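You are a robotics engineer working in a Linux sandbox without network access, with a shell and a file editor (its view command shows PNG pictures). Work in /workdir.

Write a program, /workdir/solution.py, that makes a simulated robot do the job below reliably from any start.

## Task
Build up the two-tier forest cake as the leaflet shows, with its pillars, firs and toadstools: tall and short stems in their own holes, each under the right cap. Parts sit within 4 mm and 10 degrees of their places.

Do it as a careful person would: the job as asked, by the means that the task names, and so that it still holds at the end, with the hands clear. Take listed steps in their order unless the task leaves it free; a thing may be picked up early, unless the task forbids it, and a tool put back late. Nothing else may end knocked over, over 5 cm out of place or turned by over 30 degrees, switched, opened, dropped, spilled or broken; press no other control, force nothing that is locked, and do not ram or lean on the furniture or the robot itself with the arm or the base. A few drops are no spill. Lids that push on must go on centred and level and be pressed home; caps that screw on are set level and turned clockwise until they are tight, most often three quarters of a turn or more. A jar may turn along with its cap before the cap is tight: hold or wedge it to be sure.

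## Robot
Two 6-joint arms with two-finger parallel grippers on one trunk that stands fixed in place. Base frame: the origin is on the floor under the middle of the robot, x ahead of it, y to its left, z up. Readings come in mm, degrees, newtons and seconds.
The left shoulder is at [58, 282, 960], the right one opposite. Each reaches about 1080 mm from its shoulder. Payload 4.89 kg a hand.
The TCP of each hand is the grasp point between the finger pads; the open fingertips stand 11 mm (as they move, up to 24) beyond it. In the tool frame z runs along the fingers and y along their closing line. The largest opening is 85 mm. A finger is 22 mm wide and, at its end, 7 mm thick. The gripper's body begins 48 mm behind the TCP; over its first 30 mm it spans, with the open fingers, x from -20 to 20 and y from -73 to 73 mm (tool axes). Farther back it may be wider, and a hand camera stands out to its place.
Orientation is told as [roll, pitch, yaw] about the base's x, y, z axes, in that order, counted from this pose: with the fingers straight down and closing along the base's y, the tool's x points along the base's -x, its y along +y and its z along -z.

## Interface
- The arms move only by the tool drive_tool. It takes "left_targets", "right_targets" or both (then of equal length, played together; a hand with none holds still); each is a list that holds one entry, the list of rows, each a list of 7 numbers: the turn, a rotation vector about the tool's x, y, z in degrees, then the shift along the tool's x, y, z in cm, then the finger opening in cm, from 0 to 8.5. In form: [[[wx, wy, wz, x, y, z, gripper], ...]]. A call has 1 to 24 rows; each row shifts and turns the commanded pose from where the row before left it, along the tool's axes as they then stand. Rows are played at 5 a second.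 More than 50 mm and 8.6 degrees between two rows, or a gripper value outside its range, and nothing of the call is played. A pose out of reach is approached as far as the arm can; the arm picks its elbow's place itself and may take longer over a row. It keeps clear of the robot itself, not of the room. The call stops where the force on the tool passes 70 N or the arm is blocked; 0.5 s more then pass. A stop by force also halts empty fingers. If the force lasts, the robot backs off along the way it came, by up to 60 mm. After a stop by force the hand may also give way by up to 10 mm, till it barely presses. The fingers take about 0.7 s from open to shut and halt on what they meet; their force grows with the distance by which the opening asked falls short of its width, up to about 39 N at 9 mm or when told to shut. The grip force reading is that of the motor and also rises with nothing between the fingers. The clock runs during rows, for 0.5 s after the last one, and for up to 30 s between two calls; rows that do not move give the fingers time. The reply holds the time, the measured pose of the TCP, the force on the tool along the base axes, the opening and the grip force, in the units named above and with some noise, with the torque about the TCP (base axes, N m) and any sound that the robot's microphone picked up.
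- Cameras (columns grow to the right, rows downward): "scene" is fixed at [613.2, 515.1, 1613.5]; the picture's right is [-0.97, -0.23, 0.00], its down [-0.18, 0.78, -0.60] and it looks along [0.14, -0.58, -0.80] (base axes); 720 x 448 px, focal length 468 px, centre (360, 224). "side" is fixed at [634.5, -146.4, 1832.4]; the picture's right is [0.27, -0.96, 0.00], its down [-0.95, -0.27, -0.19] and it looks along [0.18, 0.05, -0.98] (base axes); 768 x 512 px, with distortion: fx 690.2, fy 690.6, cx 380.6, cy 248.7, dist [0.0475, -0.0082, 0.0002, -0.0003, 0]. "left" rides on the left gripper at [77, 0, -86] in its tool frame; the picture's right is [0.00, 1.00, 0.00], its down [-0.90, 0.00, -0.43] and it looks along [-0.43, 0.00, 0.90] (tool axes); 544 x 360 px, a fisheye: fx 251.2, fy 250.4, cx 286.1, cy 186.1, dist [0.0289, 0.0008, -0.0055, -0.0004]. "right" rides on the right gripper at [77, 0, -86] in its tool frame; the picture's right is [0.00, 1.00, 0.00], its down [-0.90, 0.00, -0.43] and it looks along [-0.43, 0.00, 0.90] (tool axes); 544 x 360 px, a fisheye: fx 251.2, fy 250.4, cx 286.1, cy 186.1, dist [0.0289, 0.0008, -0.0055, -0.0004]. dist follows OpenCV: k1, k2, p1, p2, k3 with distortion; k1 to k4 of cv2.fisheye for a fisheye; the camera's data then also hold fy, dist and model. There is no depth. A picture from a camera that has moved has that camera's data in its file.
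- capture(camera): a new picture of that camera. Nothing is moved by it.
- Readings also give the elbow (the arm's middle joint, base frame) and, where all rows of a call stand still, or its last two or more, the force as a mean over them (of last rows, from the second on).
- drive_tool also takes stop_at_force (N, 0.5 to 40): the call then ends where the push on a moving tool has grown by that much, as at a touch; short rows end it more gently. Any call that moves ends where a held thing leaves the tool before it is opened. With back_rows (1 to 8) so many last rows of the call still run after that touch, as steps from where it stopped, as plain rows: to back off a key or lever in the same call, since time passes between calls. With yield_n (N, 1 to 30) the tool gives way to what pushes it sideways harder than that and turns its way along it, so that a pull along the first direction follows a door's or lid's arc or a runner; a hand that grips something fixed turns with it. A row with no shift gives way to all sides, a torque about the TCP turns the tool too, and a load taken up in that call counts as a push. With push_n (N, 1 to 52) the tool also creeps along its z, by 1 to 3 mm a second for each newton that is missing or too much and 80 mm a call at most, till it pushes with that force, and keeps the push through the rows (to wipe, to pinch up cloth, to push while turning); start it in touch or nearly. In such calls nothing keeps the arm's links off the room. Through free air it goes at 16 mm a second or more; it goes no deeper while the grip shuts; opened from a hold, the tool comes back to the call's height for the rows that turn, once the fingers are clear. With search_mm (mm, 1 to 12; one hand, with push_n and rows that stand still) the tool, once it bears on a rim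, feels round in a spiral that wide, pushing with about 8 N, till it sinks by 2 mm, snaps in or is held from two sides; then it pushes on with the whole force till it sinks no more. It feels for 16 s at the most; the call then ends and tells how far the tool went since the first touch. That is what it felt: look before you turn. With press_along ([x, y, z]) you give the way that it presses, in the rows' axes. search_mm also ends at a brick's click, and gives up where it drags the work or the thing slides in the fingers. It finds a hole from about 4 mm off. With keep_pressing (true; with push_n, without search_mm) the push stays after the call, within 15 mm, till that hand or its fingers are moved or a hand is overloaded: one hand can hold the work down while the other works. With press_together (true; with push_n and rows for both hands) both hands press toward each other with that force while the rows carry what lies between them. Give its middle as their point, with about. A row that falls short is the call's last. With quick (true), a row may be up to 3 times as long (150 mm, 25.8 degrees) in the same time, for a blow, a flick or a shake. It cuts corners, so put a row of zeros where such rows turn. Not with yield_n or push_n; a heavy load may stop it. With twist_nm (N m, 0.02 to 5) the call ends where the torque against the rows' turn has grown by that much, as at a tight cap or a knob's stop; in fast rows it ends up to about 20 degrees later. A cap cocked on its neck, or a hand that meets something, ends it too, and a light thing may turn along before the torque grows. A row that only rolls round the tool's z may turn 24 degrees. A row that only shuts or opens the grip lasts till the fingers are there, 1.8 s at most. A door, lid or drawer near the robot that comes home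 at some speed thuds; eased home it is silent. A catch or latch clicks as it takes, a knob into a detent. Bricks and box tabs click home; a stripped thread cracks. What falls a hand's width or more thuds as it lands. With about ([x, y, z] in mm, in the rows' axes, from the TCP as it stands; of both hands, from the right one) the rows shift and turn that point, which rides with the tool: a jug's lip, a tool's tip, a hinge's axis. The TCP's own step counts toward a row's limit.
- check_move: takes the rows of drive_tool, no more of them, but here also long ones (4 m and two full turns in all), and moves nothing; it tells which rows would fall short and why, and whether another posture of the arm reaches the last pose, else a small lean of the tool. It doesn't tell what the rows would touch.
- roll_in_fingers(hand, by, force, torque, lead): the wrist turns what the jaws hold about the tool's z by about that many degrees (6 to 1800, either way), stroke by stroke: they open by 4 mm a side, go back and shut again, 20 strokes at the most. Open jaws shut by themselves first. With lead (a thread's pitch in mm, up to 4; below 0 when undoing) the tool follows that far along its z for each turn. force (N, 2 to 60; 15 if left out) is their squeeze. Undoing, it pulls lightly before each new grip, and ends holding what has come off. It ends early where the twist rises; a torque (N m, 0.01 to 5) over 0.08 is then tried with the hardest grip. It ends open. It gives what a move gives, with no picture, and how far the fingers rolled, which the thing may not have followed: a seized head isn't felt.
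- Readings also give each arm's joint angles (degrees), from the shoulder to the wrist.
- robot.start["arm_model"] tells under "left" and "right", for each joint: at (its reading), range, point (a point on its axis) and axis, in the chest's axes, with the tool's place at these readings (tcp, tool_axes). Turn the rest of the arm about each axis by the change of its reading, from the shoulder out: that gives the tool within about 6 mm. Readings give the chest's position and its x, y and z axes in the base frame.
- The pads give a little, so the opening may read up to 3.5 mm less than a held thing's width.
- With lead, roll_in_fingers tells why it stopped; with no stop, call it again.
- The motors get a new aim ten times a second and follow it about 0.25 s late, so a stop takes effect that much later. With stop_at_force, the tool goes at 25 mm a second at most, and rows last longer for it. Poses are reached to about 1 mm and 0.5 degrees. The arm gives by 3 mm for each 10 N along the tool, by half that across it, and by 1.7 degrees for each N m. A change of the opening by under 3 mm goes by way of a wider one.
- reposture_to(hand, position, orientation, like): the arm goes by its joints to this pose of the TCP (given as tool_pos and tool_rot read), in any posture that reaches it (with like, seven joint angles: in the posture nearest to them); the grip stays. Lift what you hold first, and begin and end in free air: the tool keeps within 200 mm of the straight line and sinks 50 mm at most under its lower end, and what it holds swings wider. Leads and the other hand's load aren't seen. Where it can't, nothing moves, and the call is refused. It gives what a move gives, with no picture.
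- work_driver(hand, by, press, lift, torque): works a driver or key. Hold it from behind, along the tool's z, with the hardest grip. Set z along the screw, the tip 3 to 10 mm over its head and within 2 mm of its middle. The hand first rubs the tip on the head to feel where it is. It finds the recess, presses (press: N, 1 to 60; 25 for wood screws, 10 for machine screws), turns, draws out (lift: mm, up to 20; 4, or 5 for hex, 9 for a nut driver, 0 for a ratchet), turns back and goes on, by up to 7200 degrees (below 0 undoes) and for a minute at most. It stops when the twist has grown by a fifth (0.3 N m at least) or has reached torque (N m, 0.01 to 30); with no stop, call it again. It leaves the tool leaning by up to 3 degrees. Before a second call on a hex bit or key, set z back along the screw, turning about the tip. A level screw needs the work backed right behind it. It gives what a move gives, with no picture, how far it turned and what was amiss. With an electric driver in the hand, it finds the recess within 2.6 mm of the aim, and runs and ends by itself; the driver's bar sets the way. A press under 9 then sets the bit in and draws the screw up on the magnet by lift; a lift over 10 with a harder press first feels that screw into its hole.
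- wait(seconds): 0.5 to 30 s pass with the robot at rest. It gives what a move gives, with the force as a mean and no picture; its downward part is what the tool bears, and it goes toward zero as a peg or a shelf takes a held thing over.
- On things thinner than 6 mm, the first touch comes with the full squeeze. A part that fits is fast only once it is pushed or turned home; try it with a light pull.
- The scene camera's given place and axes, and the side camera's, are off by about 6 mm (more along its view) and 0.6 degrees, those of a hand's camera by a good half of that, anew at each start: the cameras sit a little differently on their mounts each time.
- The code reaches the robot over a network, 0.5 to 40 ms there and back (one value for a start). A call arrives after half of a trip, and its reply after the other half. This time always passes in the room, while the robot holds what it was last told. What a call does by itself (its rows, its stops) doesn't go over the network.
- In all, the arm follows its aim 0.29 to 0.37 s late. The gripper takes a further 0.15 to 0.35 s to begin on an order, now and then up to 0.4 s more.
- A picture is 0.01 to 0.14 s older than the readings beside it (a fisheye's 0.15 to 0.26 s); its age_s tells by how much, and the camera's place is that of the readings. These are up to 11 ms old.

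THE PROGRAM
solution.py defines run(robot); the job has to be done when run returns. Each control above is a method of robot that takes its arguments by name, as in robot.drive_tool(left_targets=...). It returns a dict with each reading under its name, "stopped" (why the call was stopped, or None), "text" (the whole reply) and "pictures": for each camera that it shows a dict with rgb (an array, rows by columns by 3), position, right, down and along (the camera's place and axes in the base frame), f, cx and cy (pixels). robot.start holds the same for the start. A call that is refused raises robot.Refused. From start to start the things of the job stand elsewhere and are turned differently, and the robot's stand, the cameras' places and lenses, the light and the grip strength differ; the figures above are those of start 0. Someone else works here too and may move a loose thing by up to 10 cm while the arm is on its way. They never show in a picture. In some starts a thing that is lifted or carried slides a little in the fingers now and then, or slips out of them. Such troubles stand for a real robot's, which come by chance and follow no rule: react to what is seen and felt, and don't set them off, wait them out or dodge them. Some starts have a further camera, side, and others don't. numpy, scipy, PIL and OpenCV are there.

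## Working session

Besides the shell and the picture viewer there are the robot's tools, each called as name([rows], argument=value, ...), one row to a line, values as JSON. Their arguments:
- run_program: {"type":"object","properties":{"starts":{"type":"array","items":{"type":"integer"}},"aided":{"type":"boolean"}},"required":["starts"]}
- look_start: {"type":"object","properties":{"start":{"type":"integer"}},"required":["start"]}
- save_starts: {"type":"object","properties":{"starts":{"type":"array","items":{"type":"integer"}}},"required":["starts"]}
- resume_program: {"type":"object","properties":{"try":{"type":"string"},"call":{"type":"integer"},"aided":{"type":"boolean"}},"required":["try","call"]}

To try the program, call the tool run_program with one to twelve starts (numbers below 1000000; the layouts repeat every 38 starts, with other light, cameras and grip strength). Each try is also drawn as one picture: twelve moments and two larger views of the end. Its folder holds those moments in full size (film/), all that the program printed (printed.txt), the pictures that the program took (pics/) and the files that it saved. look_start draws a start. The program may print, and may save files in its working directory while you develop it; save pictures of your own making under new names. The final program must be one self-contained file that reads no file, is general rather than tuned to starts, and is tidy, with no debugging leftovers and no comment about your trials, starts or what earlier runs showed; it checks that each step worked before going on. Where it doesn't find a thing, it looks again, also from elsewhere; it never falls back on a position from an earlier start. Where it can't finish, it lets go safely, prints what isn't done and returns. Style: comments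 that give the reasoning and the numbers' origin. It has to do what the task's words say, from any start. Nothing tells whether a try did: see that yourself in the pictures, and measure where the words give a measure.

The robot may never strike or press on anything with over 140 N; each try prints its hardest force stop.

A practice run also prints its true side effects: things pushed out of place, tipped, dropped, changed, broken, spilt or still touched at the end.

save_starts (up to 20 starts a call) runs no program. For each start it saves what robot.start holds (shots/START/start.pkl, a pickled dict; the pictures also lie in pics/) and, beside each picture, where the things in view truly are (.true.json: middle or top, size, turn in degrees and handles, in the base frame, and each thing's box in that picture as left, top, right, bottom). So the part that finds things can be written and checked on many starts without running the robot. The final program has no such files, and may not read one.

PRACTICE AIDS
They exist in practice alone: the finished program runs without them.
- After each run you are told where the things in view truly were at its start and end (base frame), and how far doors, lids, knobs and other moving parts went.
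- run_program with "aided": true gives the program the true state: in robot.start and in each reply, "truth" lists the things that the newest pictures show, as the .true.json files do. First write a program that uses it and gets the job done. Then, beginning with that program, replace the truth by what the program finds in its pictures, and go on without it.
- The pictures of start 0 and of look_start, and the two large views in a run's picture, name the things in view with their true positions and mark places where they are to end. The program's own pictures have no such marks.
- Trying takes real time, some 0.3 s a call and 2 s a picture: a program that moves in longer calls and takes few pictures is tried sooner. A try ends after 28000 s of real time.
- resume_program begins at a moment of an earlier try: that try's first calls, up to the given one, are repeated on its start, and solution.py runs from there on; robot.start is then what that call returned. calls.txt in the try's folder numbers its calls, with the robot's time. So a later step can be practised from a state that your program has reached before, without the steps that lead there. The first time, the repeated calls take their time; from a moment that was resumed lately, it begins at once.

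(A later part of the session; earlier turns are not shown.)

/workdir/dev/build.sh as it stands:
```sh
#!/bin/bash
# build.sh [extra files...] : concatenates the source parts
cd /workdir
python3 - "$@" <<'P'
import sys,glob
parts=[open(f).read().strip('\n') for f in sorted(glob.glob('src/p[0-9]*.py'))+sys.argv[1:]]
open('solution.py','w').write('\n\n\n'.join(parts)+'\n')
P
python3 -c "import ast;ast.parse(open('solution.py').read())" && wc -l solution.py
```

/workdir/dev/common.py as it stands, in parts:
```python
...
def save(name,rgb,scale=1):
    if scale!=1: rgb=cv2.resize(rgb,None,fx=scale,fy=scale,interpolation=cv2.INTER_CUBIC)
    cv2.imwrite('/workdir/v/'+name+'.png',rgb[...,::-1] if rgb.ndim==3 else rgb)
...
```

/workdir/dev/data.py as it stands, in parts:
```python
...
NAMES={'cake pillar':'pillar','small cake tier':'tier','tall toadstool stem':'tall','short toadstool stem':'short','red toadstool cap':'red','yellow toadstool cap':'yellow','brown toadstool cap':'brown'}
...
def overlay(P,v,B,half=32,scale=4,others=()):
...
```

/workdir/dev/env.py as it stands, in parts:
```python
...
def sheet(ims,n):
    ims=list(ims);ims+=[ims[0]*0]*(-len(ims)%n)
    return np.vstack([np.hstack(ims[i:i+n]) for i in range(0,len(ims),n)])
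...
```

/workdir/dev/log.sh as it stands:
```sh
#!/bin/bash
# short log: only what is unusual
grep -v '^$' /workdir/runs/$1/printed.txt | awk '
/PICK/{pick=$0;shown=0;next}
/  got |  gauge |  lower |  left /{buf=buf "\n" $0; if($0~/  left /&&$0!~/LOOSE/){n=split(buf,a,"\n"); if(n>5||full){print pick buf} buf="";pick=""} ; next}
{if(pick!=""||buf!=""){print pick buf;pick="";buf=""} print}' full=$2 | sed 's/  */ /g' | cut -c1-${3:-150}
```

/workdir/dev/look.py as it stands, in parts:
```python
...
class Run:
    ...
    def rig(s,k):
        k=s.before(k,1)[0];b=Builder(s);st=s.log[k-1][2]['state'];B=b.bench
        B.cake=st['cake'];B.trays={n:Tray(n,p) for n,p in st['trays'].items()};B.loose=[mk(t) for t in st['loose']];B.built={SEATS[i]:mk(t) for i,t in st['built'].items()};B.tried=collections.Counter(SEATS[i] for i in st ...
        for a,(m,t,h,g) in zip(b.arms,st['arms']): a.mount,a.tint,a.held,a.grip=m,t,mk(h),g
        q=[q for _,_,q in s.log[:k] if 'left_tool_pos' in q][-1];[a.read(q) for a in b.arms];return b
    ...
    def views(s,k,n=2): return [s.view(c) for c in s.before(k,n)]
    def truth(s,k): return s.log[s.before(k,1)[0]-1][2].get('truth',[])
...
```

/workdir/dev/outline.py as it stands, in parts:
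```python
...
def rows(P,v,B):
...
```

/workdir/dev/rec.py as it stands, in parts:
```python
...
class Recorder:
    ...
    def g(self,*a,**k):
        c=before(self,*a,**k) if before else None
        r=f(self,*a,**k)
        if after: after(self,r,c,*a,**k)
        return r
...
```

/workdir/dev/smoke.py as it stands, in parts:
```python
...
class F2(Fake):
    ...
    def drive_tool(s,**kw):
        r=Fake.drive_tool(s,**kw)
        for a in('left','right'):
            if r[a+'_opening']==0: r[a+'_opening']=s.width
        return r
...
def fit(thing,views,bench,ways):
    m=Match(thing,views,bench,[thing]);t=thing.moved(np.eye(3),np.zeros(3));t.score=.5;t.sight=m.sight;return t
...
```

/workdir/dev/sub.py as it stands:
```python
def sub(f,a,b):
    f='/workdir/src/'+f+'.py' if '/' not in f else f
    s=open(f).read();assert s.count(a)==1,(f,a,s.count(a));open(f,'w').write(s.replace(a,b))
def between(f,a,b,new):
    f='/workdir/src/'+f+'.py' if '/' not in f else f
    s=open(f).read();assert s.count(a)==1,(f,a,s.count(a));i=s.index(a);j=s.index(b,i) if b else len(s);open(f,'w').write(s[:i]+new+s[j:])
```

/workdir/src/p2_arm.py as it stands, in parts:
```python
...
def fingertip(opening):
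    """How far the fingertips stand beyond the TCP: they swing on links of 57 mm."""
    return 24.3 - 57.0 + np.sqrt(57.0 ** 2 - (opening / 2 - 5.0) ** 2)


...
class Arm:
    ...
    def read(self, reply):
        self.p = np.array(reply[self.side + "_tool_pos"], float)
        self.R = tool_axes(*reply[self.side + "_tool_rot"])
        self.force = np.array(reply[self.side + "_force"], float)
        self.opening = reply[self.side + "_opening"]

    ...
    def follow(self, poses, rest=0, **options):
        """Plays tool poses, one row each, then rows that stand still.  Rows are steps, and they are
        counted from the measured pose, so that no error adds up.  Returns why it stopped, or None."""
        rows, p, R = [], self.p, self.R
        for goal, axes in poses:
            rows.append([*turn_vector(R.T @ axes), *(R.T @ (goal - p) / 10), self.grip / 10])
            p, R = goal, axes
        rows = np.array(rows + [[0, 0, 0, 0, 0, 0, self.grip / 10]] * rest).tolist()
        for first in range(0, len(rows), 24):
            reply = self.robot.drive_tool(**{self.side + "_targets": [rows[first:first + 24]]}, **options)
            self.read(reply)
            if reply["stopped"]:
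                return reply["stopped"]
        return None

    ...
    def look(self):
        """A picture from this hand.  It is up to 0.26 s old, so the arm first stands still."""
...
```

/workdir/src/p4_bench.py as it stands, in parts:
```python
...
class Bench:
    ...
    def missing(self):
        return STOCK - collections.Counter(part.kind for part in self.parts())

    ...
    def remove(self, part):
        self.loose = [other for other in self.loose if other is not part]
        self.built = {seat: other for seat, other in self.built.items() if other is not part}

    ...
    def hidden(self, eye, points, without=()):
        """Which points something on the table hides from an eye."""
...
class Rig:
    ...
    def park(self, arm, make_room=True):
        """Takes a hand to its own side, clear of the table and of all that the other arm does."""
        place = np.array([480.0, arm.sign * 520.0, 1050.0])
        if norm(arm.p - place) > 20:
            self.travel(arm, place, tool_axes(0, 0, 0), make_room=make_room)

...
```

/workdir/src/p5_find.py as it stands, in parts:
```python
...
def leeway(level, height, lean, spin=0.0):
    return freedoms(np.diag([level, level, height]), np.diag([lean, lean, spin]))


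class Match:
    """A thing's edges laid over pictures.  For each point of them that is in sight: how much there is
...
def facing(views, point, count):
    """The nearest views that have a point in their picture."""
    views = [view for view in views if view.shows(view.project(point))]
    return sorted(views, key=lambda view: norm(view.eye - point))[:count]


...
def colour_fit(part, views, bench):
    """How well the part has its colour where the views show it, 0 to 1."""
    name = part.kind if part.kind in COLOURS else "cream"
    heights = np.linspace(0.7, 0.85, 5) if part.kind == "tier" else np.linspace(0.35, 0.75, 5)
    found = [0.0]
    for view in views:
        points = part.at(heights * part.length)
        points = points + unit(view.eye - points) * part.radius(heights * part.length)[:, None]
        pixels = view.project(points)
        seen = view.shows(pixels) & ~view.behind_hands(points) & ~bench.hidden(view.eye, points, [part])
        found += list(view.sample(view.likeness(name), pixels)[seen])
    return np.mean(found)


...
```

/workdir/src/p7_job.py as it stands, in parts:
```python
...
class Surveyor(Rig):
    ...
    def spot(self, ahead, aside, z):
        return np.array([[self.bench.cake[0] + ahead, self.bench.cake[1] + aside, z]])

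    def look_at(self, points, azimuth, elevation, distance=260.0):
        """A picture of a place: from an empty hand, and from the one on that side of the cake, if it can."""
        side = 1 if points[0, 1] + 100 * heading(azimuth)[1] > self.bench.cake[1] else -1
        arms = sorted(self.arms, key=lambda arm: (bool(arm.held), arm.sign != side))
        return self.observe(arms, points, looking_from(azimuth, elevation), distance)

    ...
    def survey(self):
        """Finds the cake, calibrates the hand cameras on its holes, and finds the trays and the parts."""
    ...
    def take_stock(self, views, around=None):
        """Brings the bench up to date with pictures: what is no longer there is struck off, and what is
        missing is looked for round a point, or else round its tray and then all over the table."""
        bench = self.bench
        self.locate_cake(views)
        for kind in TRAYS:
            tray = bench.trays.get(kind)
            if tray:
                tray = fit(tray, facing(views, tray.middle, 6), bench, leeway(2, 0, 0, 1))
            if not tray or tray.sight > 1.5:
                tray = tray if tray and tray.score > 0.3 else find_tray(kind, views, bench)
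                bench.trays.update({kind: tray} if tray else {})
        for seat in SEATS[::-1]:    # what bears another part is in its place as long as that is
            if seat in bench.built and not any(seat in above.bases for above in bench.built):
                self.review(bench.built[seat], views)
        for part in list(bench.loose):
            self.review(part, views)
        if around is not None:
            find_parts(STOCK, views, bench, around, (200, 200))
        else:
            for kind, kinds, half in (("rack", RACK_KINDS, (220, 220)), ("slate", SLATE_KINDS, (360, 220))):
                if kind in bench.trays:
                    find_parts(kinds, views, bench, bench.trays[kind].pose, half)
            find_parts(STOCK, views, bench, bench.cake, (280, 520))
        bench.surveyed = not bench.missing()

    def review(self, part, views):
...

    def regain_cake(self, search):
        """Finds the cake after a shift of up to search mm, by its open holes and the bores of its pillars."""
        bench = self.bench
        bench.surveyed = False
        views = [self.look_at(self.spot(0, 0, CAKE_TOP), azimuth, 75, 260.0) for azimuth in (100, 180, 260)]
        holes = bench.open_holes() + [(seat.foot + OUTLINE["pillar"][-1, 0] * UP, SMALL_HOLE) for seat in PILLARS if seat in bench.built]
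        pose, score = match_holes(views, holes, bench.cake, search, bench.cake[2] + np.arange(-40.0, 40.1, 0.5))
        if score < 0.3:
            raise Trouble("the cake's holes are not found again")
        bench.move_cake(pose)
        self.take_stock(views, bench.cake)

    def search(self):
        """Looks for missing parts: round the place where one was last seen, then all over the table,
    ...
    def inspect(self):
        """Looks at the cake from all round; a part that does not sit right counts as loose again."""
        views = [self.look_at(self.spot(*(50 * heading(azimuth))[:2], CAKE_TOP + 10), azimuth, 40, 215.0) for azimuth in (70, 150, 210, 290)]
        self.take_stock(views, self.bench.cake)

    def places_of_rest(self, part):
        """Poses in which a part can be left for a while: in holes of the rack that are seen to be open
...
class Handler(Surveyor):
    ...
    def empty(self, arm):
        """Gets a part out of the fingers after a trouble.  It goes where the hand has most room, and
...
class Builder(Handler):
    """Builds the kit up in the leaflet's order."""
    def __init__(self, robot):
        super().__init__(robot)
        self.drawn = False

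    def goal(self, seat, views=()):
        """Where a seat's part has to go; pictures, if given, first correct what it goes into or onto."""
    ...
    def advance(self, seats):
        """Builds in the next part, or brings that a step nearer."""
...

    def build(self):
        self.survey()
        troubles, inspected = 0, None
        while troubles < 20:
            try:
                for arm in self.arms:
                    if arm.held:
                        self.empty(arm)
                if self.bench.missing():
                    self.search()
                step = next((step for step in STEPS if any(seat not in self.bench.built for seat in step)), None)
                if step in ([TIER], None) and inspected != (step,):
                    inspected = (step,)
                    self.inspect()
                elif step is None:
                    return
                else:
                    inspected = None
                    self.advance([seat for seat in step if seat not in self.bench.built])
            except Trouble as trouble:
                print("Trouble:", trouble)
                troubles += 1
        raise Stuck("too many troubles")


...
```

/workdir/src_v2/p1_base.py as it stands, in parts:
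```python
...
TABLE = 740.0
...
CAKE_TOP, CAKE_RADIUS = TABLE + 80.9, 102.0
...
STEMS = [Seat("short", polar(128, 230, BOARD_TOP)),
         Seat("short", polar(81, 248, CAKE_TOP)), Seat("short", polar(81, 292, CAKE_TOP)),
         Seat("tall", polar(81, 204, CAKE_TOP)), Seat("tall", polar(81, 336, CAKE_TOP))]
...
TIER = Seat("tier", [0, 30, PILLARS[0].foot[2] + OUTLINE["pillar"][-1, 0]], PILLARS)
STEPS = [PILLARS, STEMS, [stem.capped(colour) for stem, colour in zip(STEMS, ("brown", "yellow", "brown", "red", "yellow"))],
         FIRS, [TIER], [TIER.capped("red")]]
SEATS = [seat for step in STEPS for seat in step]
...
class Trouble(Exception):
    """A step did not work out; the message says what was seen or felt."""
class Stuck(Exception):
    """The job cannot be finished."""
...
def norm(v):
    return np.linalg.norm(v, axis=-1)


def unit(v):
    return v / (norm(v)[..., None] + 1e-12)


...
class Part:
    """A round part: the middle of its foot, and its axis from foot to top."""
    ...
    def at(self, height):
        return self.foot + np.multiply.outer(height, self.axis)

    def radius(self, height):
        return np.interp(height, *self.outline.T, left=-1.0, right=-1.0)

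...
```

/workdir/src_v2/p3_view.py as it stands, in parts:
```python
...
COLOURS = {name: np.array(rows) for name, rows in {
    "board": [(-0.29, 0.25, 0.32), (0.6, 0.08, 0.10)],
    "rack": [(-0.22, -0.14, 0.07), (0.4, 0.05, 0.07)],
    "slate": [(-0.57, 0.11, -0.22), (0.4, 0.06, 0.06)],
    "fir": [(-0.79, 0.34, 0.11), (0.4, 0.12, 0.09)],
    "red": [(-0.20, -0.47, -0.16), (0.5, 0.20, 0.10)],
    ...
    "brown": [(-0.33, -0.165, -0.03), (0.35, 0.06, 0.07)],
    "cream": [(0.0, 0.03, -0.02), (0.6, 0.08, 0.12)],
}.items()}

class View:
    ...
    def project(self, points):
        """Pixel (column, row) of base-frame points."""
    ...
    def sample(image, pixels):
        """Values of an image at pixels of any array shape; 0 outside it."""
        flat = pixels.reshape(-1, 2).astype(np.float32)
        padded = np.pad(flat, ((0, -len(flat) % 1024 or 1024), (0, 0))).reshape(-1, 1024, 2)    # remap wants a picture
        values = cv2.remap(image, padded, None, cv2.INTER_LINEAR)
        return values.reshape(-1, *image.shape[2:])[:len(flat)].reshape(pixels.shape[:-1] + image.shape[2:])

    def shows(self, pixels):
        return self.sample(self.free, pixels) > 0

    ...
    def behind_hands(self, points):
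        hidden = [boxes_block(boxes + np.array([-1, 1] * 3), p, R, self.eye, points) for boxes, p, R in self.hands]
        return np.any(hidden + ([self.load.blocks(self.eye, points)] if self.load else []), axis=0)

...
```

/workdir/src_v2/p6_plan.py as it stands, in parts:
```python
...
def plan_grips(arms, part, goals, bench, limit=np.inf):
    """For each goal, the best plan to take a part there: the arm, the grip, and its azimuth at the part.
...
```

```bash
cd /workdir; python3 - <<'E'
exec(open('/workdir/dev/sub.py').read())
sub('p7_job','        bench.surveyed = not bench.missing()\n','        bench.surveyed = sum(bench.missing().values()) <= sum(bool(arm.held) for arm in self.arms)\n')
sub('p7_job','    def regain_cake(self, search):','''    def check_cake(self):
        """Looks whether the cake is still where it was; seen from above, its outline then scores 0.4 or more."""
        bench, view = self.bench, self.look_at(self.spot(0, 0, CAKE_TOP), 180, 70)
        cake = fit(Part("cake", [*bench.cake[:2], TABLE]), [view], bench, leeway(1.0, 0.3, 0.1))
        if cake.score < 0.35 or norm(cake.foot[:2] - bench.cake[:2]) > 4:
            self.regain_cake(110.0)

    def regain_cake(self, search):''')
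sub('p7_job','        self.drawn = False\n','        self.drawn = False      # whether the cake has been drawn nearer\n        self.inspected = None   # how many parts were built in at the last inspection\n')
between('p7_job','    def build(self):',None,'''    def recover(self):
        """Gets back to a known state: at the start, and after a trouble."""
        if any(arm.tint is None for arm in self.arms):
            self.survey()
        else:
            self.check_cake()
        for arm in self.arms:
            if arm.held:
                self.empty(arm)

    def build(self):
        """Works step by step.  The cake is inspected before the tier covers it, and at the end."""
        bench, troubled, troubles = self.bench, True, 0
        for _ in range(4 * len(SEATS)):
            try:
                if troubled:
                    self.recover()
                troubled = False
                if bench.missing():
                    self.search()
                seats = next(filter(None, ([seat for seat in step if seat not in bench.built] for step in STEPS)), [])
                if seats in ([TIER], []) and self.inspected != len(bench.built):
                    self.inspect()
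                    self.inspected = len(bench.built)
                elif seats:
                    self.inspected = None
                    self.advance(seats)
                else:
                    return
            except Trouble as trouble:
                print("Trouble:", trouble)
                troubled, troubles = True, troubles + 1
                if troubles == 15:
                    break
        raise Stuck("too many tries have come to nothing")

    def withdraw(self):
        """Lets go of anything that is still held, and takes the hands clear."""
        for arm in sorted(self.arms, key=lambda arm: not arm.held):
            try:
                if arm.held:
                    self.empty(arm)
                self.park(arm)
            except Trouble as trouble:
                print("Trouble:", trouble)


def run(robot):
    builder = Builder(robot)
    try:
        builder.build()
    except Stuck as reason:
        print("Stopped:", reason)
    builder.withdraw()
    left = [seat.kind for seat in SEATS if seat not in builder.bench.built]
    print("Not built in: " + ", ".join(left) if left else "The cake is built.")
''')
sub('p2_arm','''            reply = self.robot.drive_tool(**{self.side + "_targets": [rows[first:first + 24]]}, **options)
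''','''            try:
                reply = self.robot.drive_tool(**{self.side + "_targets": [rows[first:first + 24]]}, **options)
            except self.robot.Refused as refusal:
                raise Trouble(f"a move was refused: {refusal}") from refusal
''')
E
cat dev/smoke.py | head -60; dev/build.sh dev/rec.py; (time timeout 500 python3 dev/smoke.py 009_start26) 2>&1 | tail -15
```

```text
exec(open('/workdir/dev/t5.py').read().split('for d in sys')[0]);exec(open('/workdir/dev/fake.py').read())
class F2(Fake):
    def capture(s,camera):
        p,R=s.pose[camera];pic=dict(s.start['pictures'][camera]);A=R@CAMERA_AXES
        pic.update(position=p+R@CAMERA,right=A[:,0],down=A[:,1],along=A[:,2]);s.pics=getattr(s,'pics',0)+1
        return dict(s.state,stopped=None,text='',pictures={camera:pic})
    def drive_tool(s,**kw):
        r=Fake.drive_tool(s,**kw)
        for a in('left','right'):
            if r[a+'_opening']==0: r[a+'_opening']=s.width
        return r
_fit=fit
def fit(thing,views,bench,ways):
    m=Match(thing,views,bench,[thing]);t=thing.moved(np.eye(3),np.zeros(3));t.score=.5;t.sight=m.sight;return t
def confirm(part,views,bench,known=False):
    t=fit(part,views,bench,None);return t
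_M=Match
class Match(_M):
    def __init__(s,*a): _M.__init__(s,*a);s.score=.5
def relocate(pose,holes,views,bench): return pose,3
for d in sys.argv[1:]:
    rig=detect(d);f=F2(int(d.split('start')[1]));b=Builder(f);b.bench=rig.bench
    for a in b.arms: a.tint=np.array([5.,5,5])
    b.survey=lambda:None
    pk=b.grasp
    def grasp(part,plan): f.width=plan.grip.width;print(part.kind,plan.arm.side[0],desc(plan.grip),round(plan.cost),end=' | ');return pk(part,plan)
    b.grasp=grasp;b.regain_cake=lambda s:print('REGAIN')
    def sight_holes(view,pose,holes,search):
        P=[(m,on_table(pose,m)) for m,_ in holes];P=[(m,q) for m,q in P if all(norm((p.foot-q)[:2])>9 for p in b.bench.loose) and q[0]<pose[0]+50];print('VACANT',len(P));return [m for m,_ in P],[q for _,q in P]
    colour_map=lambda v,n,p:np.ones(len(p))
    b.build();print(f.n,f.rows,f.pics)
2020 solution.py
pillar r -30 12 | pillar r -20 6 | pillar r -30 10 | pillar l -30 9 | short l -20 9 | short l -60@32 27 | VACANT 7
short r -80 29 | short r -50@29 24 | tall l -20 7 | tall r -10 5 | brown r 0@8 11 | yellow r 0@8 9 | brown r 0@8 9 | red r 0@8 9 | yellow r 0@8 9 | fir l 20 11 | fir l -50 21 | fir r -20 6 | fir r -20 8 | tier r -10 5 | red r 0@8 9 | 488 2222 137

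real	0m41.434s
user	0m40.176s
sys	0m1.691s
```

run_program(starts=[3,4,10,17,25,28], aided=true)

```text
start 3: the simulator could not run this start; take another

start 4: the simulator could not run this start; take another

start 10: the simulator could not run this start; take another

start 17: the simulator could not run this start; take another

start 25: the simulator could not run this start; take another

start 28: the simulator could not run this start; take another
```

```bash
cd /workdir; ls runs | tail -8; df -h /workdir /tmp | cat; free -m; ps aux --sort=-%mem | head -5 | cut -c1-160; python3 -c "import solution; print('imports fine')"
```

```text
009_start6
010_start2
010_start22
010_start6
011_start0
011_start26
011_start34
011_start37
Filesystem      Size  Used Avail Use% Mounted on
/dev/vda        252G  2.1G   80G   3% /
/dev/vda        252G  2.1G   80G   3% /
               total        used        free      shared  buff/cache   available
Mem:            3984         343        3498          13         366        3640
Swap:              0           0           0
USER       PID %CPU %MEM    VSZ   RSS TTY      STAT START   TIME COMMAND
root         1  0.4  0.3  65796 13528 ?        S<Ll 12:21   0:16 /process_api --firecracker-init --addr 0.0.0.0:2024 --max-ws-buffer-size 32768 --block-local-co
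agent      730  0.0  0.1   5832  4824 ?        Ss   12:22   0:00 bash /dev/fd/3
agent     1844  0.0  0.1   7112  4204 ?        R    13:26   0:00 ps aux --sort=-%mem
imports fine
```

run_program(starts=[41], aided=true)

```text
start 41: the program ran to its end; ended at 637 s after 461 calls; force stops 0; side effects: none; picture: runs/013_start41/film.png
truly, at the start (base frame, mm): forest cake middle [866.0, -148.0, 780.0], turned -93.0 degrees; cake pillar middle [932.0, 274.0, 801.0], turned -77.0 degrees; cake pillar middle [943.0, 226.0, 801.0], turned -77.0 degrees; cake pillar middle [955.0, 177.0, 801.0], turned -77.0 degrees; cake pillar middle [966.0, 128.0, 801.0], turned -77.0 degrees; small cake tier middle [1015.0, -402.0, 791.0], turned -81.0 degrees; tall toadstool stem middle [846.0, 203.0, 788.0], turned -77.0 degrees; red toadstool cap middle [833.0, -405.0, 758.0], turned -91.0 degrees; short toadstool stem middle [774.0, 277.0, 761.0], turned -131.0 degrees; yellow toadstool cap middle [765.0, -469.0, 759.0], turned -91.0 degrees; short toadstool stem middle [793.0, 51.0, 761.0], turned -158.0 degrees; brown toadstool cap middle [847.0, -546.0, 758.0], turned 117.0 degrees; tall toadstool stem middle [883.0, 41.0, 748.0], turned -167.0 degrees; yellow toadstool cap middle [752.0, -559.0, 759.0], turned 65.0 degrees; short toadstool stem middle [809.0, 143.0, 777.0], turned -77.0 degrees; brown toadstool cap middle [744.0, -397.0, 758.0], turned 69.0 degrees
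truly, at the end (base frame, mm): forest cake middle [866.0, -148.0, 780.0], turned -93.0 degrees; cake pillar middle [868.0, -176.0, 815.0], turned -122.0 degrees; cake pillar middle [869.0, -120.0, 815.0], turned -122.0 degrees; cake pillar middle [925.0, -122.0, 815.0], turned -175.0 degrees; cake pillar middle [922.0, -178.0, 815.0], turned -62.0 degrees; small cake tier middle [1015.0, -402.0, 791.0], turned -81.0 degrees; tall toadstool stem middle [836.0, -73.0, 841.0], turned -160.0 degrees; red toadstool cap middle [833.0, -405.0, 758.0], turned -91.0 degrees; short toadstool stem middle [772.0, -62.0, 765.0], turned -116.0 degrees; yellow toadstool cap middle [765.0, -469.0, 759.0], turned -91.0 degrees; short toadstool stem middle [790.0, -175.0, 830.0], turned -162.0 degrees; brown toadstool cap middle [847.0, -546.0, 758.0], turned 117.0 degrees; tall toadstool stem middle [883.0, 41.0, 748.0], turned -167.0 degrees; yellow toadstool cap middle [752.0, -559.0, 759.0], turned 65.0 degrees; short toadstool stem middle [792.0, -115.0, 830.0], turned -129.0 degrees; brown toadstool cap middle [744.0, -397.0, 758.0], turned 69.0 degrees
```

```bash
cd /workdir; ls runs | tail -3; dev/log.sh 013_start41 1 170
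```

```text
011_start34
011_start37
013_start41
[ 60 81] stock cake [ 866.4 -148.3 267.3] built 0 loose 19 missing {'tall': 1}
[ 60 81] SEARCH
[ 102 160] stock cake [ 866.5 -148. 267.7] built 0 loose 19 missing {'tall': 1}
[ 145 225] stock cake [ 866.2 -148.2 267.7] built 0 loose 20 missing {}
[ 145 225] PICK pillar [965 128 744] lean 0 sc 0.65 r tilt -50@98 (0,7) cost 14
[ 160 253] got d [ 0.6 0.2 -0. ] sc 0.64 open 16.3
[ 170 267] gauge d [ 0. -0.6 -0.8] ang 0.7 sc 0.58 sight 1.5 eye [-84 92 120]
[ 176 276] lower in (0, 0) short 0.7 off [-0.3 0.1] force [0.1 0.2 0.4]
[ 182 281] left d [-0.3 0.2 0. ] lean 0.0 sc 0.64 
[ 182 281] PICK pillar [932 273 744] lean 0 sc 0.63 l tilt -40@98 (0,11) cost 11
[ 196 301] got d [-0.5 0.5 -0. ] sc 0.68 open 16.1
[ 207 319] gauge d [-1.4 -1.1 0.4] ang 0.4 sc 0.56 sight 1.5 eye [-100 -101 101]
[ 212 327] lower in (0, 0) short 0.9 off [ 0.3 -0.4] force [ 1. -1.7 0.7]
[ 218 332] left d [ 0.3 -0.3 0. ] lean 0.0 sc 0.56 
[ 218 332] PICK pillar [955 176 744] lean 0 sc 0.56 l tilt -40@98 (0,11) cost 11
[ 234 353] got d [ 0. -0.2 -0. ] sc 0.66 open 16.0
[ 243 363] gauge d [-2.4 -0.9 0.8] ang 0.6 sc 0.57 sight 1.5 eye [ -70 -120 100]
[ 249 372] lower in (0, 0) short 0.9 off [ 0.3 -0.8] force [-0.3 -0.6 1.6]
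[ 255 377] left d [ 0.1 -0.8 0. ] lean 0.1 sc 0.55 
[ 255 377] PICK pillar [943 225 744] lean 0 sc 0.63 l tilt -30@98 (0,11) cost 8
[ 266 394] got d [-0.2 0.5 -0. ] sc 0.66 open 15.8
[ 275 403] gauge d [-0.8 -0.3 0.4] ang 0.3 sc 0.52 sight 1.5 eye [ -98 -100 100]
[ 281 412] lower in (0, 0) short 0.1 off [-0.2 -0.4] force [-0.2 -0.2 0.5]
[ 287 417] left d [-0.6 -0.4 0. ] lean 0.1 sc 0.54 
[ 287 417] PICK short [774 276 740] lean 0 sc 0.43 l tilt -20@32 (-4,7) cost 12
[ 303 439] got d [-0.9 -0.8 0. ] sc 0.54 open 14.3
[ 313 449] gauge d [ 0.7 0.1 -0.7] ang 1.2 sc 0.40 sight 1.1 eye [-122 -128 126]
[ 319 456] lower in (0, 0) short 1.3 off [ 0.6 -0.7] force [ 0.9 -0.5 1.3]
[ 325 461] left d [-0.6 -1. 0. ] lean 0.1 sc 0.56 
[ 325 461] PICK short [809 143 756] lean 0 sc 0.47 l tilt -10@26 (0,11) cost 8
[ 339 479] got d [-0.4 -0.8 0. ] sc 0.58 open 15.5
[ 349 494] gauge d [-0.9 -0.2 -0.3] ang 0.7 sc 0.37 sight 0.8 eye [ -78 -135 73]
[ 355 501] lower in (0, 0) short 0.5 off [-0.1 -0.3] force [0. 0.3 0.5]
[ 361 506] left d [-0.3 -0.7 0. ] lean 0.0 sc 0.47 
[ 361 506] PICK short [792 51 740] lean 0 sc 0.39 r tilt -10@26 (0,11) cost 6
[ 377 530] got d [ 1.6 -0.1 0. ] sc 0.41 open 15.3
[ 387 543] gauge d [ 0.3 0. -0.6] ang 0.8 sc 0.50 sight 0.8 eye [-108 111 70]
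[ 393 550] lower in (0, 0) short 0.7 off [-0.1 0.4] force [0.6 0.5 1.4]
[ 399 555] left d [-0.1 0.1 0. ] lean 0.1 sc 0.41 
[ 399 555] PICK tall [846 203 756] lean 0 sc 0.55 l tilt -20@36 (0,11) cost 6
[ 413 578] got d [-0.2 -0.1 0.1] sc 0.58 open 16.9
[ 423 589] gauge d [-1.7 -0.1 0.8] ang 1.0 sc 0.35 sight 1.0 eye [ -52 -187 93]
[ 423 589] cake d [-1.3 -0.3 -0. ] holes 4

[ 431 597] lower MISS (0, 0) short 15.3 off [-0.1 -0.2] force [ 0.1 0. -0.2]
[ 440 607] gauge d [ 0.7 -0.2 -0.2] ang 0.6 sc 0.36 sight 0.8 eye [-171 -48 127]
[ 446 614] lower in (0, 0) short -0.3 off [ 0.1 -0.2] force [-0.3 -0.3 0.6]
[ 452 620] left d [-0.7 -0.3 0. ] lean 0.1 sc 0.46 
[ 452 620] PLAN_DETOUR
Stopped: no grip has room for a tall
Not built in: tall, brown, yellow, brown, red, yellow, fir, fir, fir, fir, tier, red
calls 461 pics 100 cpu 60
```

```bash
cd /workdir; ls -la --time-style=full-iso runs/013_start41 runs/013_start41/pics | awk '{print $7,$9}' | sed -n '1,18p;100,104p'; cat > dev/t4.py <<'E'
exec(open('/workdir/dev/look.py').read())
r=Run('013_start41');b=r.rig(461);B=b.bench;P=[p for p in B.loose if p.kind=='tall'][0];print(P.foot,P.axis,P.middle,B.trays['rack'].pose,B.cake)
vs=[r.view(k,b) for k in r.caps[:20]];vs=facing(vs,P.middle,8)
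ims=[]
for v in vs:
    print(v.k,(v.eye-P.middle).round(),round(Match(P,[v],B,[P]).score,2),round(Match(P,[v],B,[P]).sight,2),round(colour_fit(P,[v],B),2))
    ims.append(overlay(P,v,B,half=60,scale=3))
save('a',sheet(ims,4))
E
python3 dev/t4.py
```

```text
 
 
13:57:15.361742701 .
13:41:53.573698634 ..
00:00:00.000000000 calls.txt
13:57:15.209742694 film
00:00:00.000000000 film.png
13:56:42.309741121 log.pk
13:56:35.648527266 pics
13:56:42.313741121 printed.txt
13:41:53.580312404 solution.py
13:41:54.676390398 start.pk
 
 
 
13:56:35.648527266 .
13:57:15.361742701 ..
00:00:00.000000000 000_left.json
00:00:00.000000000 136_left.json
00:00:00.000000000 136_left.png
00:00:00.000000000 139_left.json
00:00:00.000000000 139_left.png
00:00:00.000000000 142_left.json
[875.41  73.11 749.93] [ 0.23 -0.97 -0.06] [882.95  41.55 748.11] [875.98 184.21 103.02] [ 865.09 -148.84  266.99]
33 [-83. -15. 242.] 0.55 1.0 0.32
24 [ 74.  93. 267.] 0.46 1.0 0.12
12 [-167. -192.  221.] 0.2 1.0 0.29
39 [-166. -192.  227.] 0.15 1.0 0.1
9 [ -22. -192.  288.] 0.41 0.83 0.02
36 [ -20. -194.  287.] 0.27 1.0 0.21
21 [-277.   38.  245.] 0.23 1.0 0.22
42 [ -18. -344.  224.] 0.0 0.0 0.0
```

View /workdir/v/a.png

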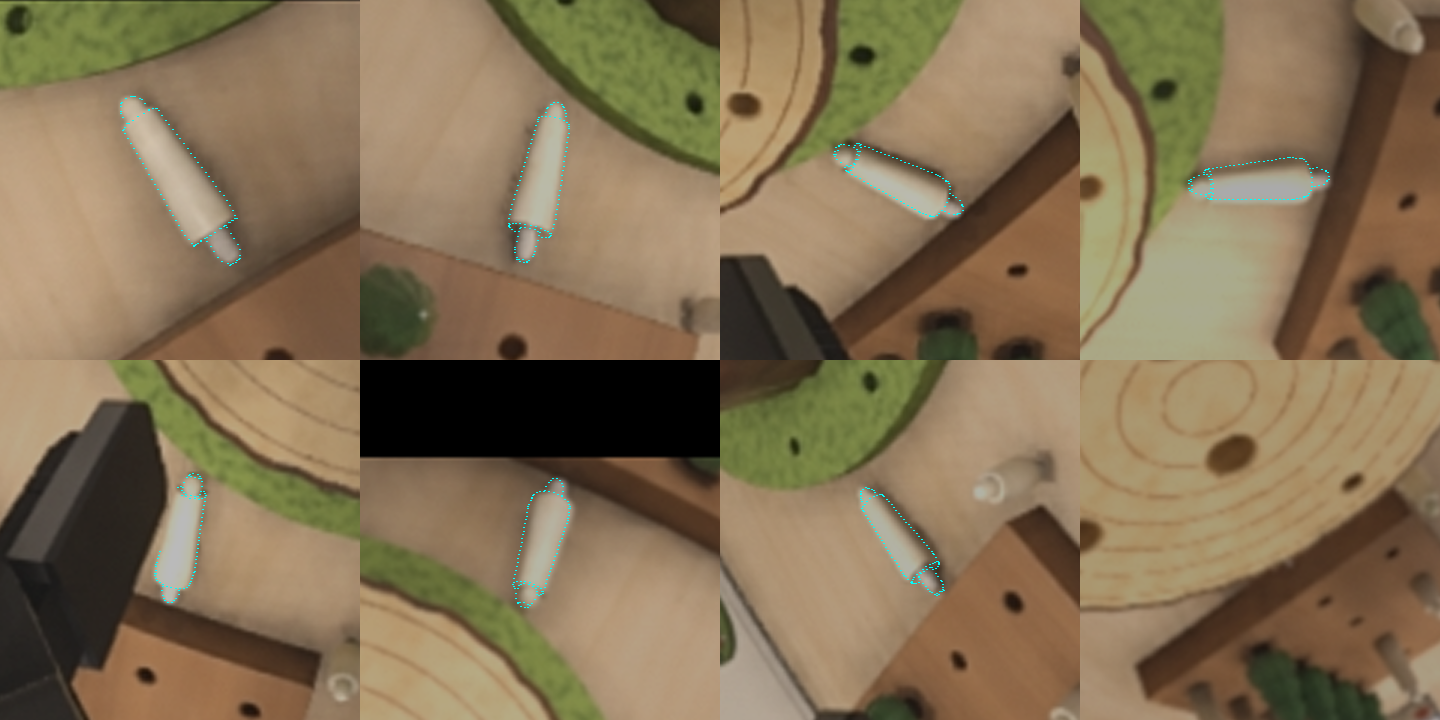

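```bash
cd /workdir; cat > dev/t4.py <<'E'
exec(open('/workdir/dev/look.py').read())
def desc(g): q=g.held.at(g.height);return f"tilt {g.style[1]}@{g.height:.0f} ({q[0]:.0f},{fingertip(g.width)-q[2]:.0f})"
r=Run('013_start41');b=r.rig(461);B=b.bench;P=[p for p in B.loose if p.kind=='tall'][0]
it=iter(r.views(461,2));b.look_at=lambda *a:next(it)
print({k:t.pose for k,t in B.trays.items()},[(p.kind,p.foot.round()) for p in B.loose])
places=b.places_of_rest(P);goal=b.goal(STEMS[4]);print(goal.foot)
F=plan_grips(b.arms,P,places+[P,goal],B,200)
B.remove(P)
for p,f in zip(places+[P,goal],F):
    s=plan_grips(b.arms,p,[goal],B,200)[0]
    print(p.foot.round(),p.axis.round(1),f.arm and (f.arm.side,desc(f.grip),round(f.cost)),s.arm and (s.arm.side,desc(s.grip),round(s.cost)))
# cream colours
for d in ('013_start41','011_start34','011_start0','011_start37','011_start26'):
    r=Run(d);b=r.rig(r.caps[21] if '41' not in d else 150);B=b.bench;V=[r.view(k,b) for k in r.caps[:20]];C={0:[],1:[]}
    for P in B.loose:
        if P.kind in('tall','short','pillar'):
            for v in facing(V,P.middle,6):
                h=np.linspace(.35,.75,5)*P.length;q=P.at(h);q=q+unit(v.eye-q)*P.radius(h)[:,None];px=v.project(q);ok=v.shows(px)&~v.behind_hands(q)&~B.hidden(v.eye,q,[P])
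                C[int(P.lean>45)]+=list((v.sample(v.log,px)[ok]-v.tint)@np.array([[1/3,-1,0],[1/3,1,1],[1/3,0,-1]]))
    for k,c in C.items():
        if c: print(d,k,np.percentile(c,[10,50,90],axis=0).T.round(2).tolist())
E
python3 dev/t4.py
```

```text
{'rack': array([875.98, 184.21, 103.02]), 'slate': array([ 799.08, -468.73,   89.37])} [('yellow', array([ 752., -558.,  748.])), ('fir', array([917., 117., 756.])), ('fir', array([906., 166., 756.])), ('fir', array([895., 214., 756.])), ('fir', array([883., 262., 756.])), ('yellow', array([ 765., -469.,  748.])), ('brown', array([ 745., -397.,  748.])), ('brown', array([ 847., -546.,  748.])), ('tier', array([1015., -403.,  740.])), ('red', array([ 832., -470.,  748.])), ('red', array([ 834., -406.,  748.])), ('tall', array([875.,  73., 750.]))]
[ 828.31 -221.01  808.9 ]
[867. 105. 756.] [0. 0. 1.] None ('right', 'tilt 30@36 (0,11)', 8)
[819.  94. 756.] [0. 0. 1.] None ('right', 'tilt 20@36 (0,11)', 7)
[856. 153. 756.] [0. 0. 1.] None ('right', 'tilt 30@36 (0,11)', 10)
[808. 143. 756.] [0. 0. 1.] None ('right', 'tilt 20@36 (0,11)', 8)
[845. 203. 756.] [0. 0. 1.] None ('right', 'tilt 30@36 (0,11)', 11)
[796. 191. 756.] [0. 0. 1.] None ('right', 'tilt 30@36 (0,11)', 10)
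[834. 251. 756.] [0. 0. 1.] None ('right', 'tilt 40@36 (0,11)', 14)
[785. 240. 756.] [0. 0. 1.] None ('right', 'tilt 30@36 (0,11)', 12)
[878.  33. 750.] [ 1.   0.  -0.1] None None
[943.  33. 750.] [-1.   0.  -0.1] None ('right', 'tilt -50@36 (6,5)', 30)
[727.  -2. 750.] [ 1.   0.  -0.1] None ('right', 'tilt -90@36 (4,7)', 29)
[792.  -2. 750.] [-1.   0.  -0.1] None ('right', 'tilt 50@36 (-6,5)', 19)
[725. 117. 750.] [ 0.   1.  -0.1] None ('right', 'tilt -90@36 (4,7)', 29)
[725. 182. 750.] [-0.  -1.  -0.1] None ('right', 'tilt 40@36 (-6,5)', 19)
[960. 370. 750.] [ 1.   0.  -0.1] None None
[992. 338. 750.] [ 0.   1.  -0.1] None None
[1025.  370.  750.] [-1.   0.  -0.1] None ('left', 'tilt -60@36 (6,5)', 51)
[992. 403. 750.] [-0.  -1.  -0.1] None None
[809. 335. 750.] [ 1.   0.  -0.1] None None
[841. 303. 750.] [ 0.   1.  -0.1] None ('left', 'tilt 50@36 (-6,5)', 26)
[874. 335. 750.] [-1.   0.  -0.1] None None
[841. 368. 750.] [-0.  -1.  -0.1] None None
[ 885. -620.  750.] [ 1.   0.  -0.1] None ('right', 'tilt -90@36 (4,7)', 22)
[ 917. -652.  750.] [ 0.   1.  -0.1] None ('right', 'tilt -50@36 (6,5)', 18)
[ 950. -620.  750.] [-1.   0.  -0.1] None ('right', 'tilt -50@36 (6,5)', 17)
[ 917. -588.  750.] [-0.  -1.  -0.1] None ('right', 'tilt -90@36 (4,7)', 22)
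[ 765. -619.  750.] [ 1.   0.  -0.1] None ('right', 'tilt 70@36 (-6,5)', 20)
[ 797. -651.  750.] [ 0.   1.  -0.1] None ('right', 'tilt -70@36 (6,5)', 20)
[ 830. -619.  750.] [-1.   0.  -0.1] None ('right', 'tilt -90@36 (4,7)', 21)
[ 797. -586.  750.] [-0.  -1.  -0.1] None ('right', 'tilt 50@36 (-6,5)', 17)
[ 887. -470.  750.] [ 1.   0.  -0.1] None ('right', 'tilt -90@36 (4,7)', 25)
[ 919. -502.  750.] [ 0.   1.  -0.1] None ('right', 'tilt -90@36 (4,7)', 24)
[ 952. -470.  750.] [-1.   0.  -0.1] None ('right', 'tilt -70@36 (6,5)', 20)
[ 919. -438.  750.] [-0.  -1.  -0.1] None ('right', 'tilt 50@36 (-6,5)', 18)
[ 888. -320.  750.] [ 1.   0.  -0.1] None None
[ 953. -320.  750.] [-1.   0.  -0.1] None None
[ 768. -319.  750.] [ 1.   0.  -0.1] None None
[ 833. -319.  750.] [-1.   0.  -0.1] None ('right', 'tilt -70@36 (6,5)', 22)
[875.  73. 750.] [ 0.2 -1.  -0.1] None None
[ 828. -221.  809.] [0. 0. 1.] None ('right', 'tilt 0@36 (0,11)', 5)
013_start41 0 [[-0.45, -0.17, 0.09], [-0.03, 0.01, 0.07], [-0.11, -0.06, -0.01]]
013_start41 1 [[0.24, 0.31, 0.41], [0.09, 0.14, 0.17], [-0.26, -0.16, -0.14]]
011_start34 0 [[-0.46, -0.23, 0.06], [-0.03, 0.01, 0.04], [-0.09, -0.05, -0.0]]
011_start34 1 [[-0.11, 0.24, 0.46], [0.05, 0.07, 0.09], [-0.15, -0.13, -0.09]]
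011_start0 0 [[-0.34, -0.14, 0.13], [0.0, 0.03, 0.06], [-0.08, -0.05, 0.0]]
011_start37 0 [[-0.4, -0.15, 0.12], [-0.01, 0.02, 0.05], [-0.08, -0.05, 0.0]]
011_start26 0 [[-0.4, -0.16, 0.09], [-0.01, 0.02, 0.05], [-0.09, -0.05, 0.0]]
011_start26 1 [[0.11, 0.33, 0.45], [0.07, 0.08, 0.12], [-0.16, -0.13, -0.12]]
```

```bash
cd /workdir; python3 - <<'E'
exec(open('/workdir/dev/sub.py').read())
sub('p3_view','''    "cream": [(0.0, 0.03, -0.02), (0.6, 0.08, 0.12)],
''','''    "cream": [(0.0, 0.03, -0.02), (0.6, 0.08, 0.12)],       # the table, and the flank of an upright stem
    "white": [(0.2, 0.08, -0.13), (0.5, 0.09, 0.11)],       # the same flank when it faces the light
''')
sub('p5_find','name = part.kind if part.kind in COLOURS else "cream"','name = part.kind if part.kind in COLOURS else "cream" if part.lean < 45 else "white"')
E
cat dev/t5.py | head -40; cat dev/t6.py; python3 - <<'E'
exec(open('/workdir/dev/data.py').read())
for s in range(38):
    T=truth(s);P=[t for t in T if t['name']=='cake pillar'];c=[t for t in T if t['name']=='forest cake'][0]
    print(s,np.array(c['centre'][:2]).astype(int),int(c['yaw']),*[f"{NAMES[t['name']]}{'L' if t.get('tilt',0)>45 else ''}({t['centre'][0]:.0f},{t['centre'][1]:.0f})" for t in T if NAMES.get(t['name']) in('tall','short','pillar') and t['centre'][2]<{'tall':780,'short':770,'pillar':799}[NAMES[t['name']]]])
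print(set(t['name'] for s in range(38) for t in truth(s)))
E
```

```text
exec(open('/workdir/dev/data.py').read())
# planning through whole jobs on detected layouts
def detect(d):
    f=f'/workdir/v/det_{d}.pk'
    if not os.path.exists(f):
        rig,views,T=full(d);B=rig.bench
        for k in TRAYS: B.trays[k]=find_tray(k,views,B)
        find_parts(('pillar','tall','short','fir'),views,B,B.trays['rack'].pose,(220,220))
        find_parts(CAPS+('tier',),views,B,B.trays['slate'].pose+[80,0,0],(300,220))
        pickle.dump((B.cake,{k:t.pose for k,t in B.trays.items()},[(p.kind,p.foot,p.axis) for p in B.loose]),open(f,'wb'))
    c,t,l=pickle.load(open(f,'rb'));rig=Rig(Rb(int(d.split('start')[1])));B=rig.bench
    B.cake=c;B.trays={k:Tray(k,p) for k,p in t.items()};B.loose=[Part(*x) for x in l];B.surveyed=True
    return rig
def desc(g):
    h=g.held;s=g.height
    return f"{np.degrees(np.arcsin(h.axis[0])):.0f}"+(f"@{s:.0f}" if s!=GRIP_HEIGHTS[h.kind][0] else '')
def plan_all(rig):
    B=rig.bench;out=[]
    for step in STEPS:
        for seat in step:
            seats=[s for s in step if s.kind==seat.kind and s not in B.built];parts=[p for p in B.loose if p.kind==seat.kind]
            goals=[Part(s.kind,on_table(B.cake,s.foot)) for s in seats]
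            P=[plan_grips(rig.arms,p,goals,B) for p in parts]
            best=min(itertools.permutations(range(len(parts)),len(seats)),key=lambda o:sum(min(P[i][k].cost,200) for k,i in enumerate(o)))
            pl=P[best[0]][0];p=parts[best[0]]
            if pl.arm:
                if pl.cost>17: out.append(f"{seat.kind[:2]}{'L' if p.lean>45 else ''}:{pl.arm.side[0]}{desc(pl.grip)}/{pl.cost:.0f}")
            else:
                rel=B.relief([p]);ok=lambda q:{a.side[0]:sorted({desc(g) for g in grips(p.kind) if rate_poses(a,g,q,AZIMUTHS,B,rel)[0].min()<99})[:12] for a in rig.arms}
                out.append(f"\n **{seat.kind} {p.foot.round()} {p.axis.round(1)} -> {goals[0].foot.round()} take {ok(p)} leave {ok(goals[0])}\n".replace("'",""))
            B.loose.remove(p);B.built[seat]=goals[0]
    return ' '.join(out)
for d in sys.argv[1:] or RUNS:
    rig=detect(d);t0=time.time();print(d,rig.bench.cake,plan_all(rig),round(time.time()-t0))
exec(open('/workdir/dev/t5.py').read().split('for d in sys')[0])
def bench_for(s,shift=(0,0)):
    rig=Rig(Rb(s));B=rig.bench;c=[t for t in truth(s) if t['name']=='forest cake'][0]
    B.cake=np.array([c['centre'][0]+shift[0],c['centre'][1]+shift[1],c['yaw']]);B.surveyed=True
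    for seat in SEATS[:14]: B.built[seat]=Part(seat.kind,on_table(B.cake,seat.foot))
    return rig
if __name__=='__main__':
  for s in range(38):
    rig=bench_for(s);B=rig.bench;rel=B.relief();out=[]
    for seat in FIRS:
        goal=Part('fir',on_table(B.cake,seat.foot));best=(np.inf,'')
        for g in grips('fir'):
            if g.cost>best[0]: break
            for a in rig.arms:
                c=g.cost+rate_poses(a,g,goal,AZIMUTHS,B,rel)[0].min()
                if c<best[0]: best=(c,a.side[0]+desc(g))
        out.append(f'{best[0]:.0f}:{best[1]}'+(f'(x{goal.foot[0]:.0f})' if best[0]>20 else ''))
    print(s,B.cake.round(),*out)
0 [ 828 -118] 2 short(738,288)
1 [813  15] -90 short(857,451) short(750,289) tall(795,233) short(706,291)
2 [807 -75] -94 short(767,356) short(705,134) short(714,188)
3 [ 866 -148] -93 short(774,277) short(793,51) tallL(883,41)
4 [832 -66] -92 short(715,368) shortL(693,129) short(705,174)
5 [813 -85] -90 short(889,108) short(704,186)
6 [ 796 -198] -87 shortL(781,235) tall(807,-8)
7 [831 -45] -94 short(776,424)
8 [ 836 -135] -82 short(760,285) short(698,122)
9 [ 779 -176] -88 short(723,219)
10 [813  15] -90 shortL(695,377) short(729,190) shortL(693,280)
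11 [867  16] -87 short(798,429) short(756,314)
12 [ 816 -200] -89 short(766,235) short(705,5) tall(788,-4) short(707,68)
13 [ 811 -106] -89 short(756,349) short(716,90)
14 [813 -85] -90 short(781,345) short(785,92) short(709,198)
15 [814  20] 8 short(708,400) shortL(708,265)
16 [807 -87] -85 short(718,357)
17 [837   2] -87 short(742,367) shortL(777,199)
18 [785 -74] -86 short(758,376)
19 [ 826 -122] 4 short(757,290) shortL(680,100) short(700,166)
20 [795 -36] -89 short(746,385)
21 [810 -92] -91 short(703,310) short(780,92)
22 [ 813 -135] -90 short(738,310) tall(815,61)
23 [824 -94] 4 short(762,355) short(710,183)
24 [ 805 -144] -94 short(714,280)
25 [815  12] -89 short(761,453) short(649,216) shortL(624,248)
26 [ 813 -185] -90 short(783,228) shortL(767,-21) shortL(693,63)
27 [854 -38] -92 short(739,422)
28 [895 -54] -88 short(769,384) tall(888,138) short(754,198)
29 [810 -96] -90 short(772,369) shortL(708,177)
30 [ 873 -128] -93 short(781,278) short(764,155)
31 [813 -85] -90 short(778,343) short(777,88)
32 [824 -71] -92 short(743,357) shortL(733,200)
33 [813 -77] -88 short(685,319)
34 [826 -93] -98 short(709,292) shortL(718,172) tallL(784,95)
35 [ 844 -109] -90 short(740,351) short(638,117) tallL(707,44)
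36 [852 -16] -91 short(757,387)
37 [852 -35] -171 short(705,249)
{'small cake tier', 'short toadstool stem', 'yellow toadstool cap', 'red toadstool cap', 'cake pillar', 'brown toadstool cap', 'forest cake', 'tall toadstool stem'}
```

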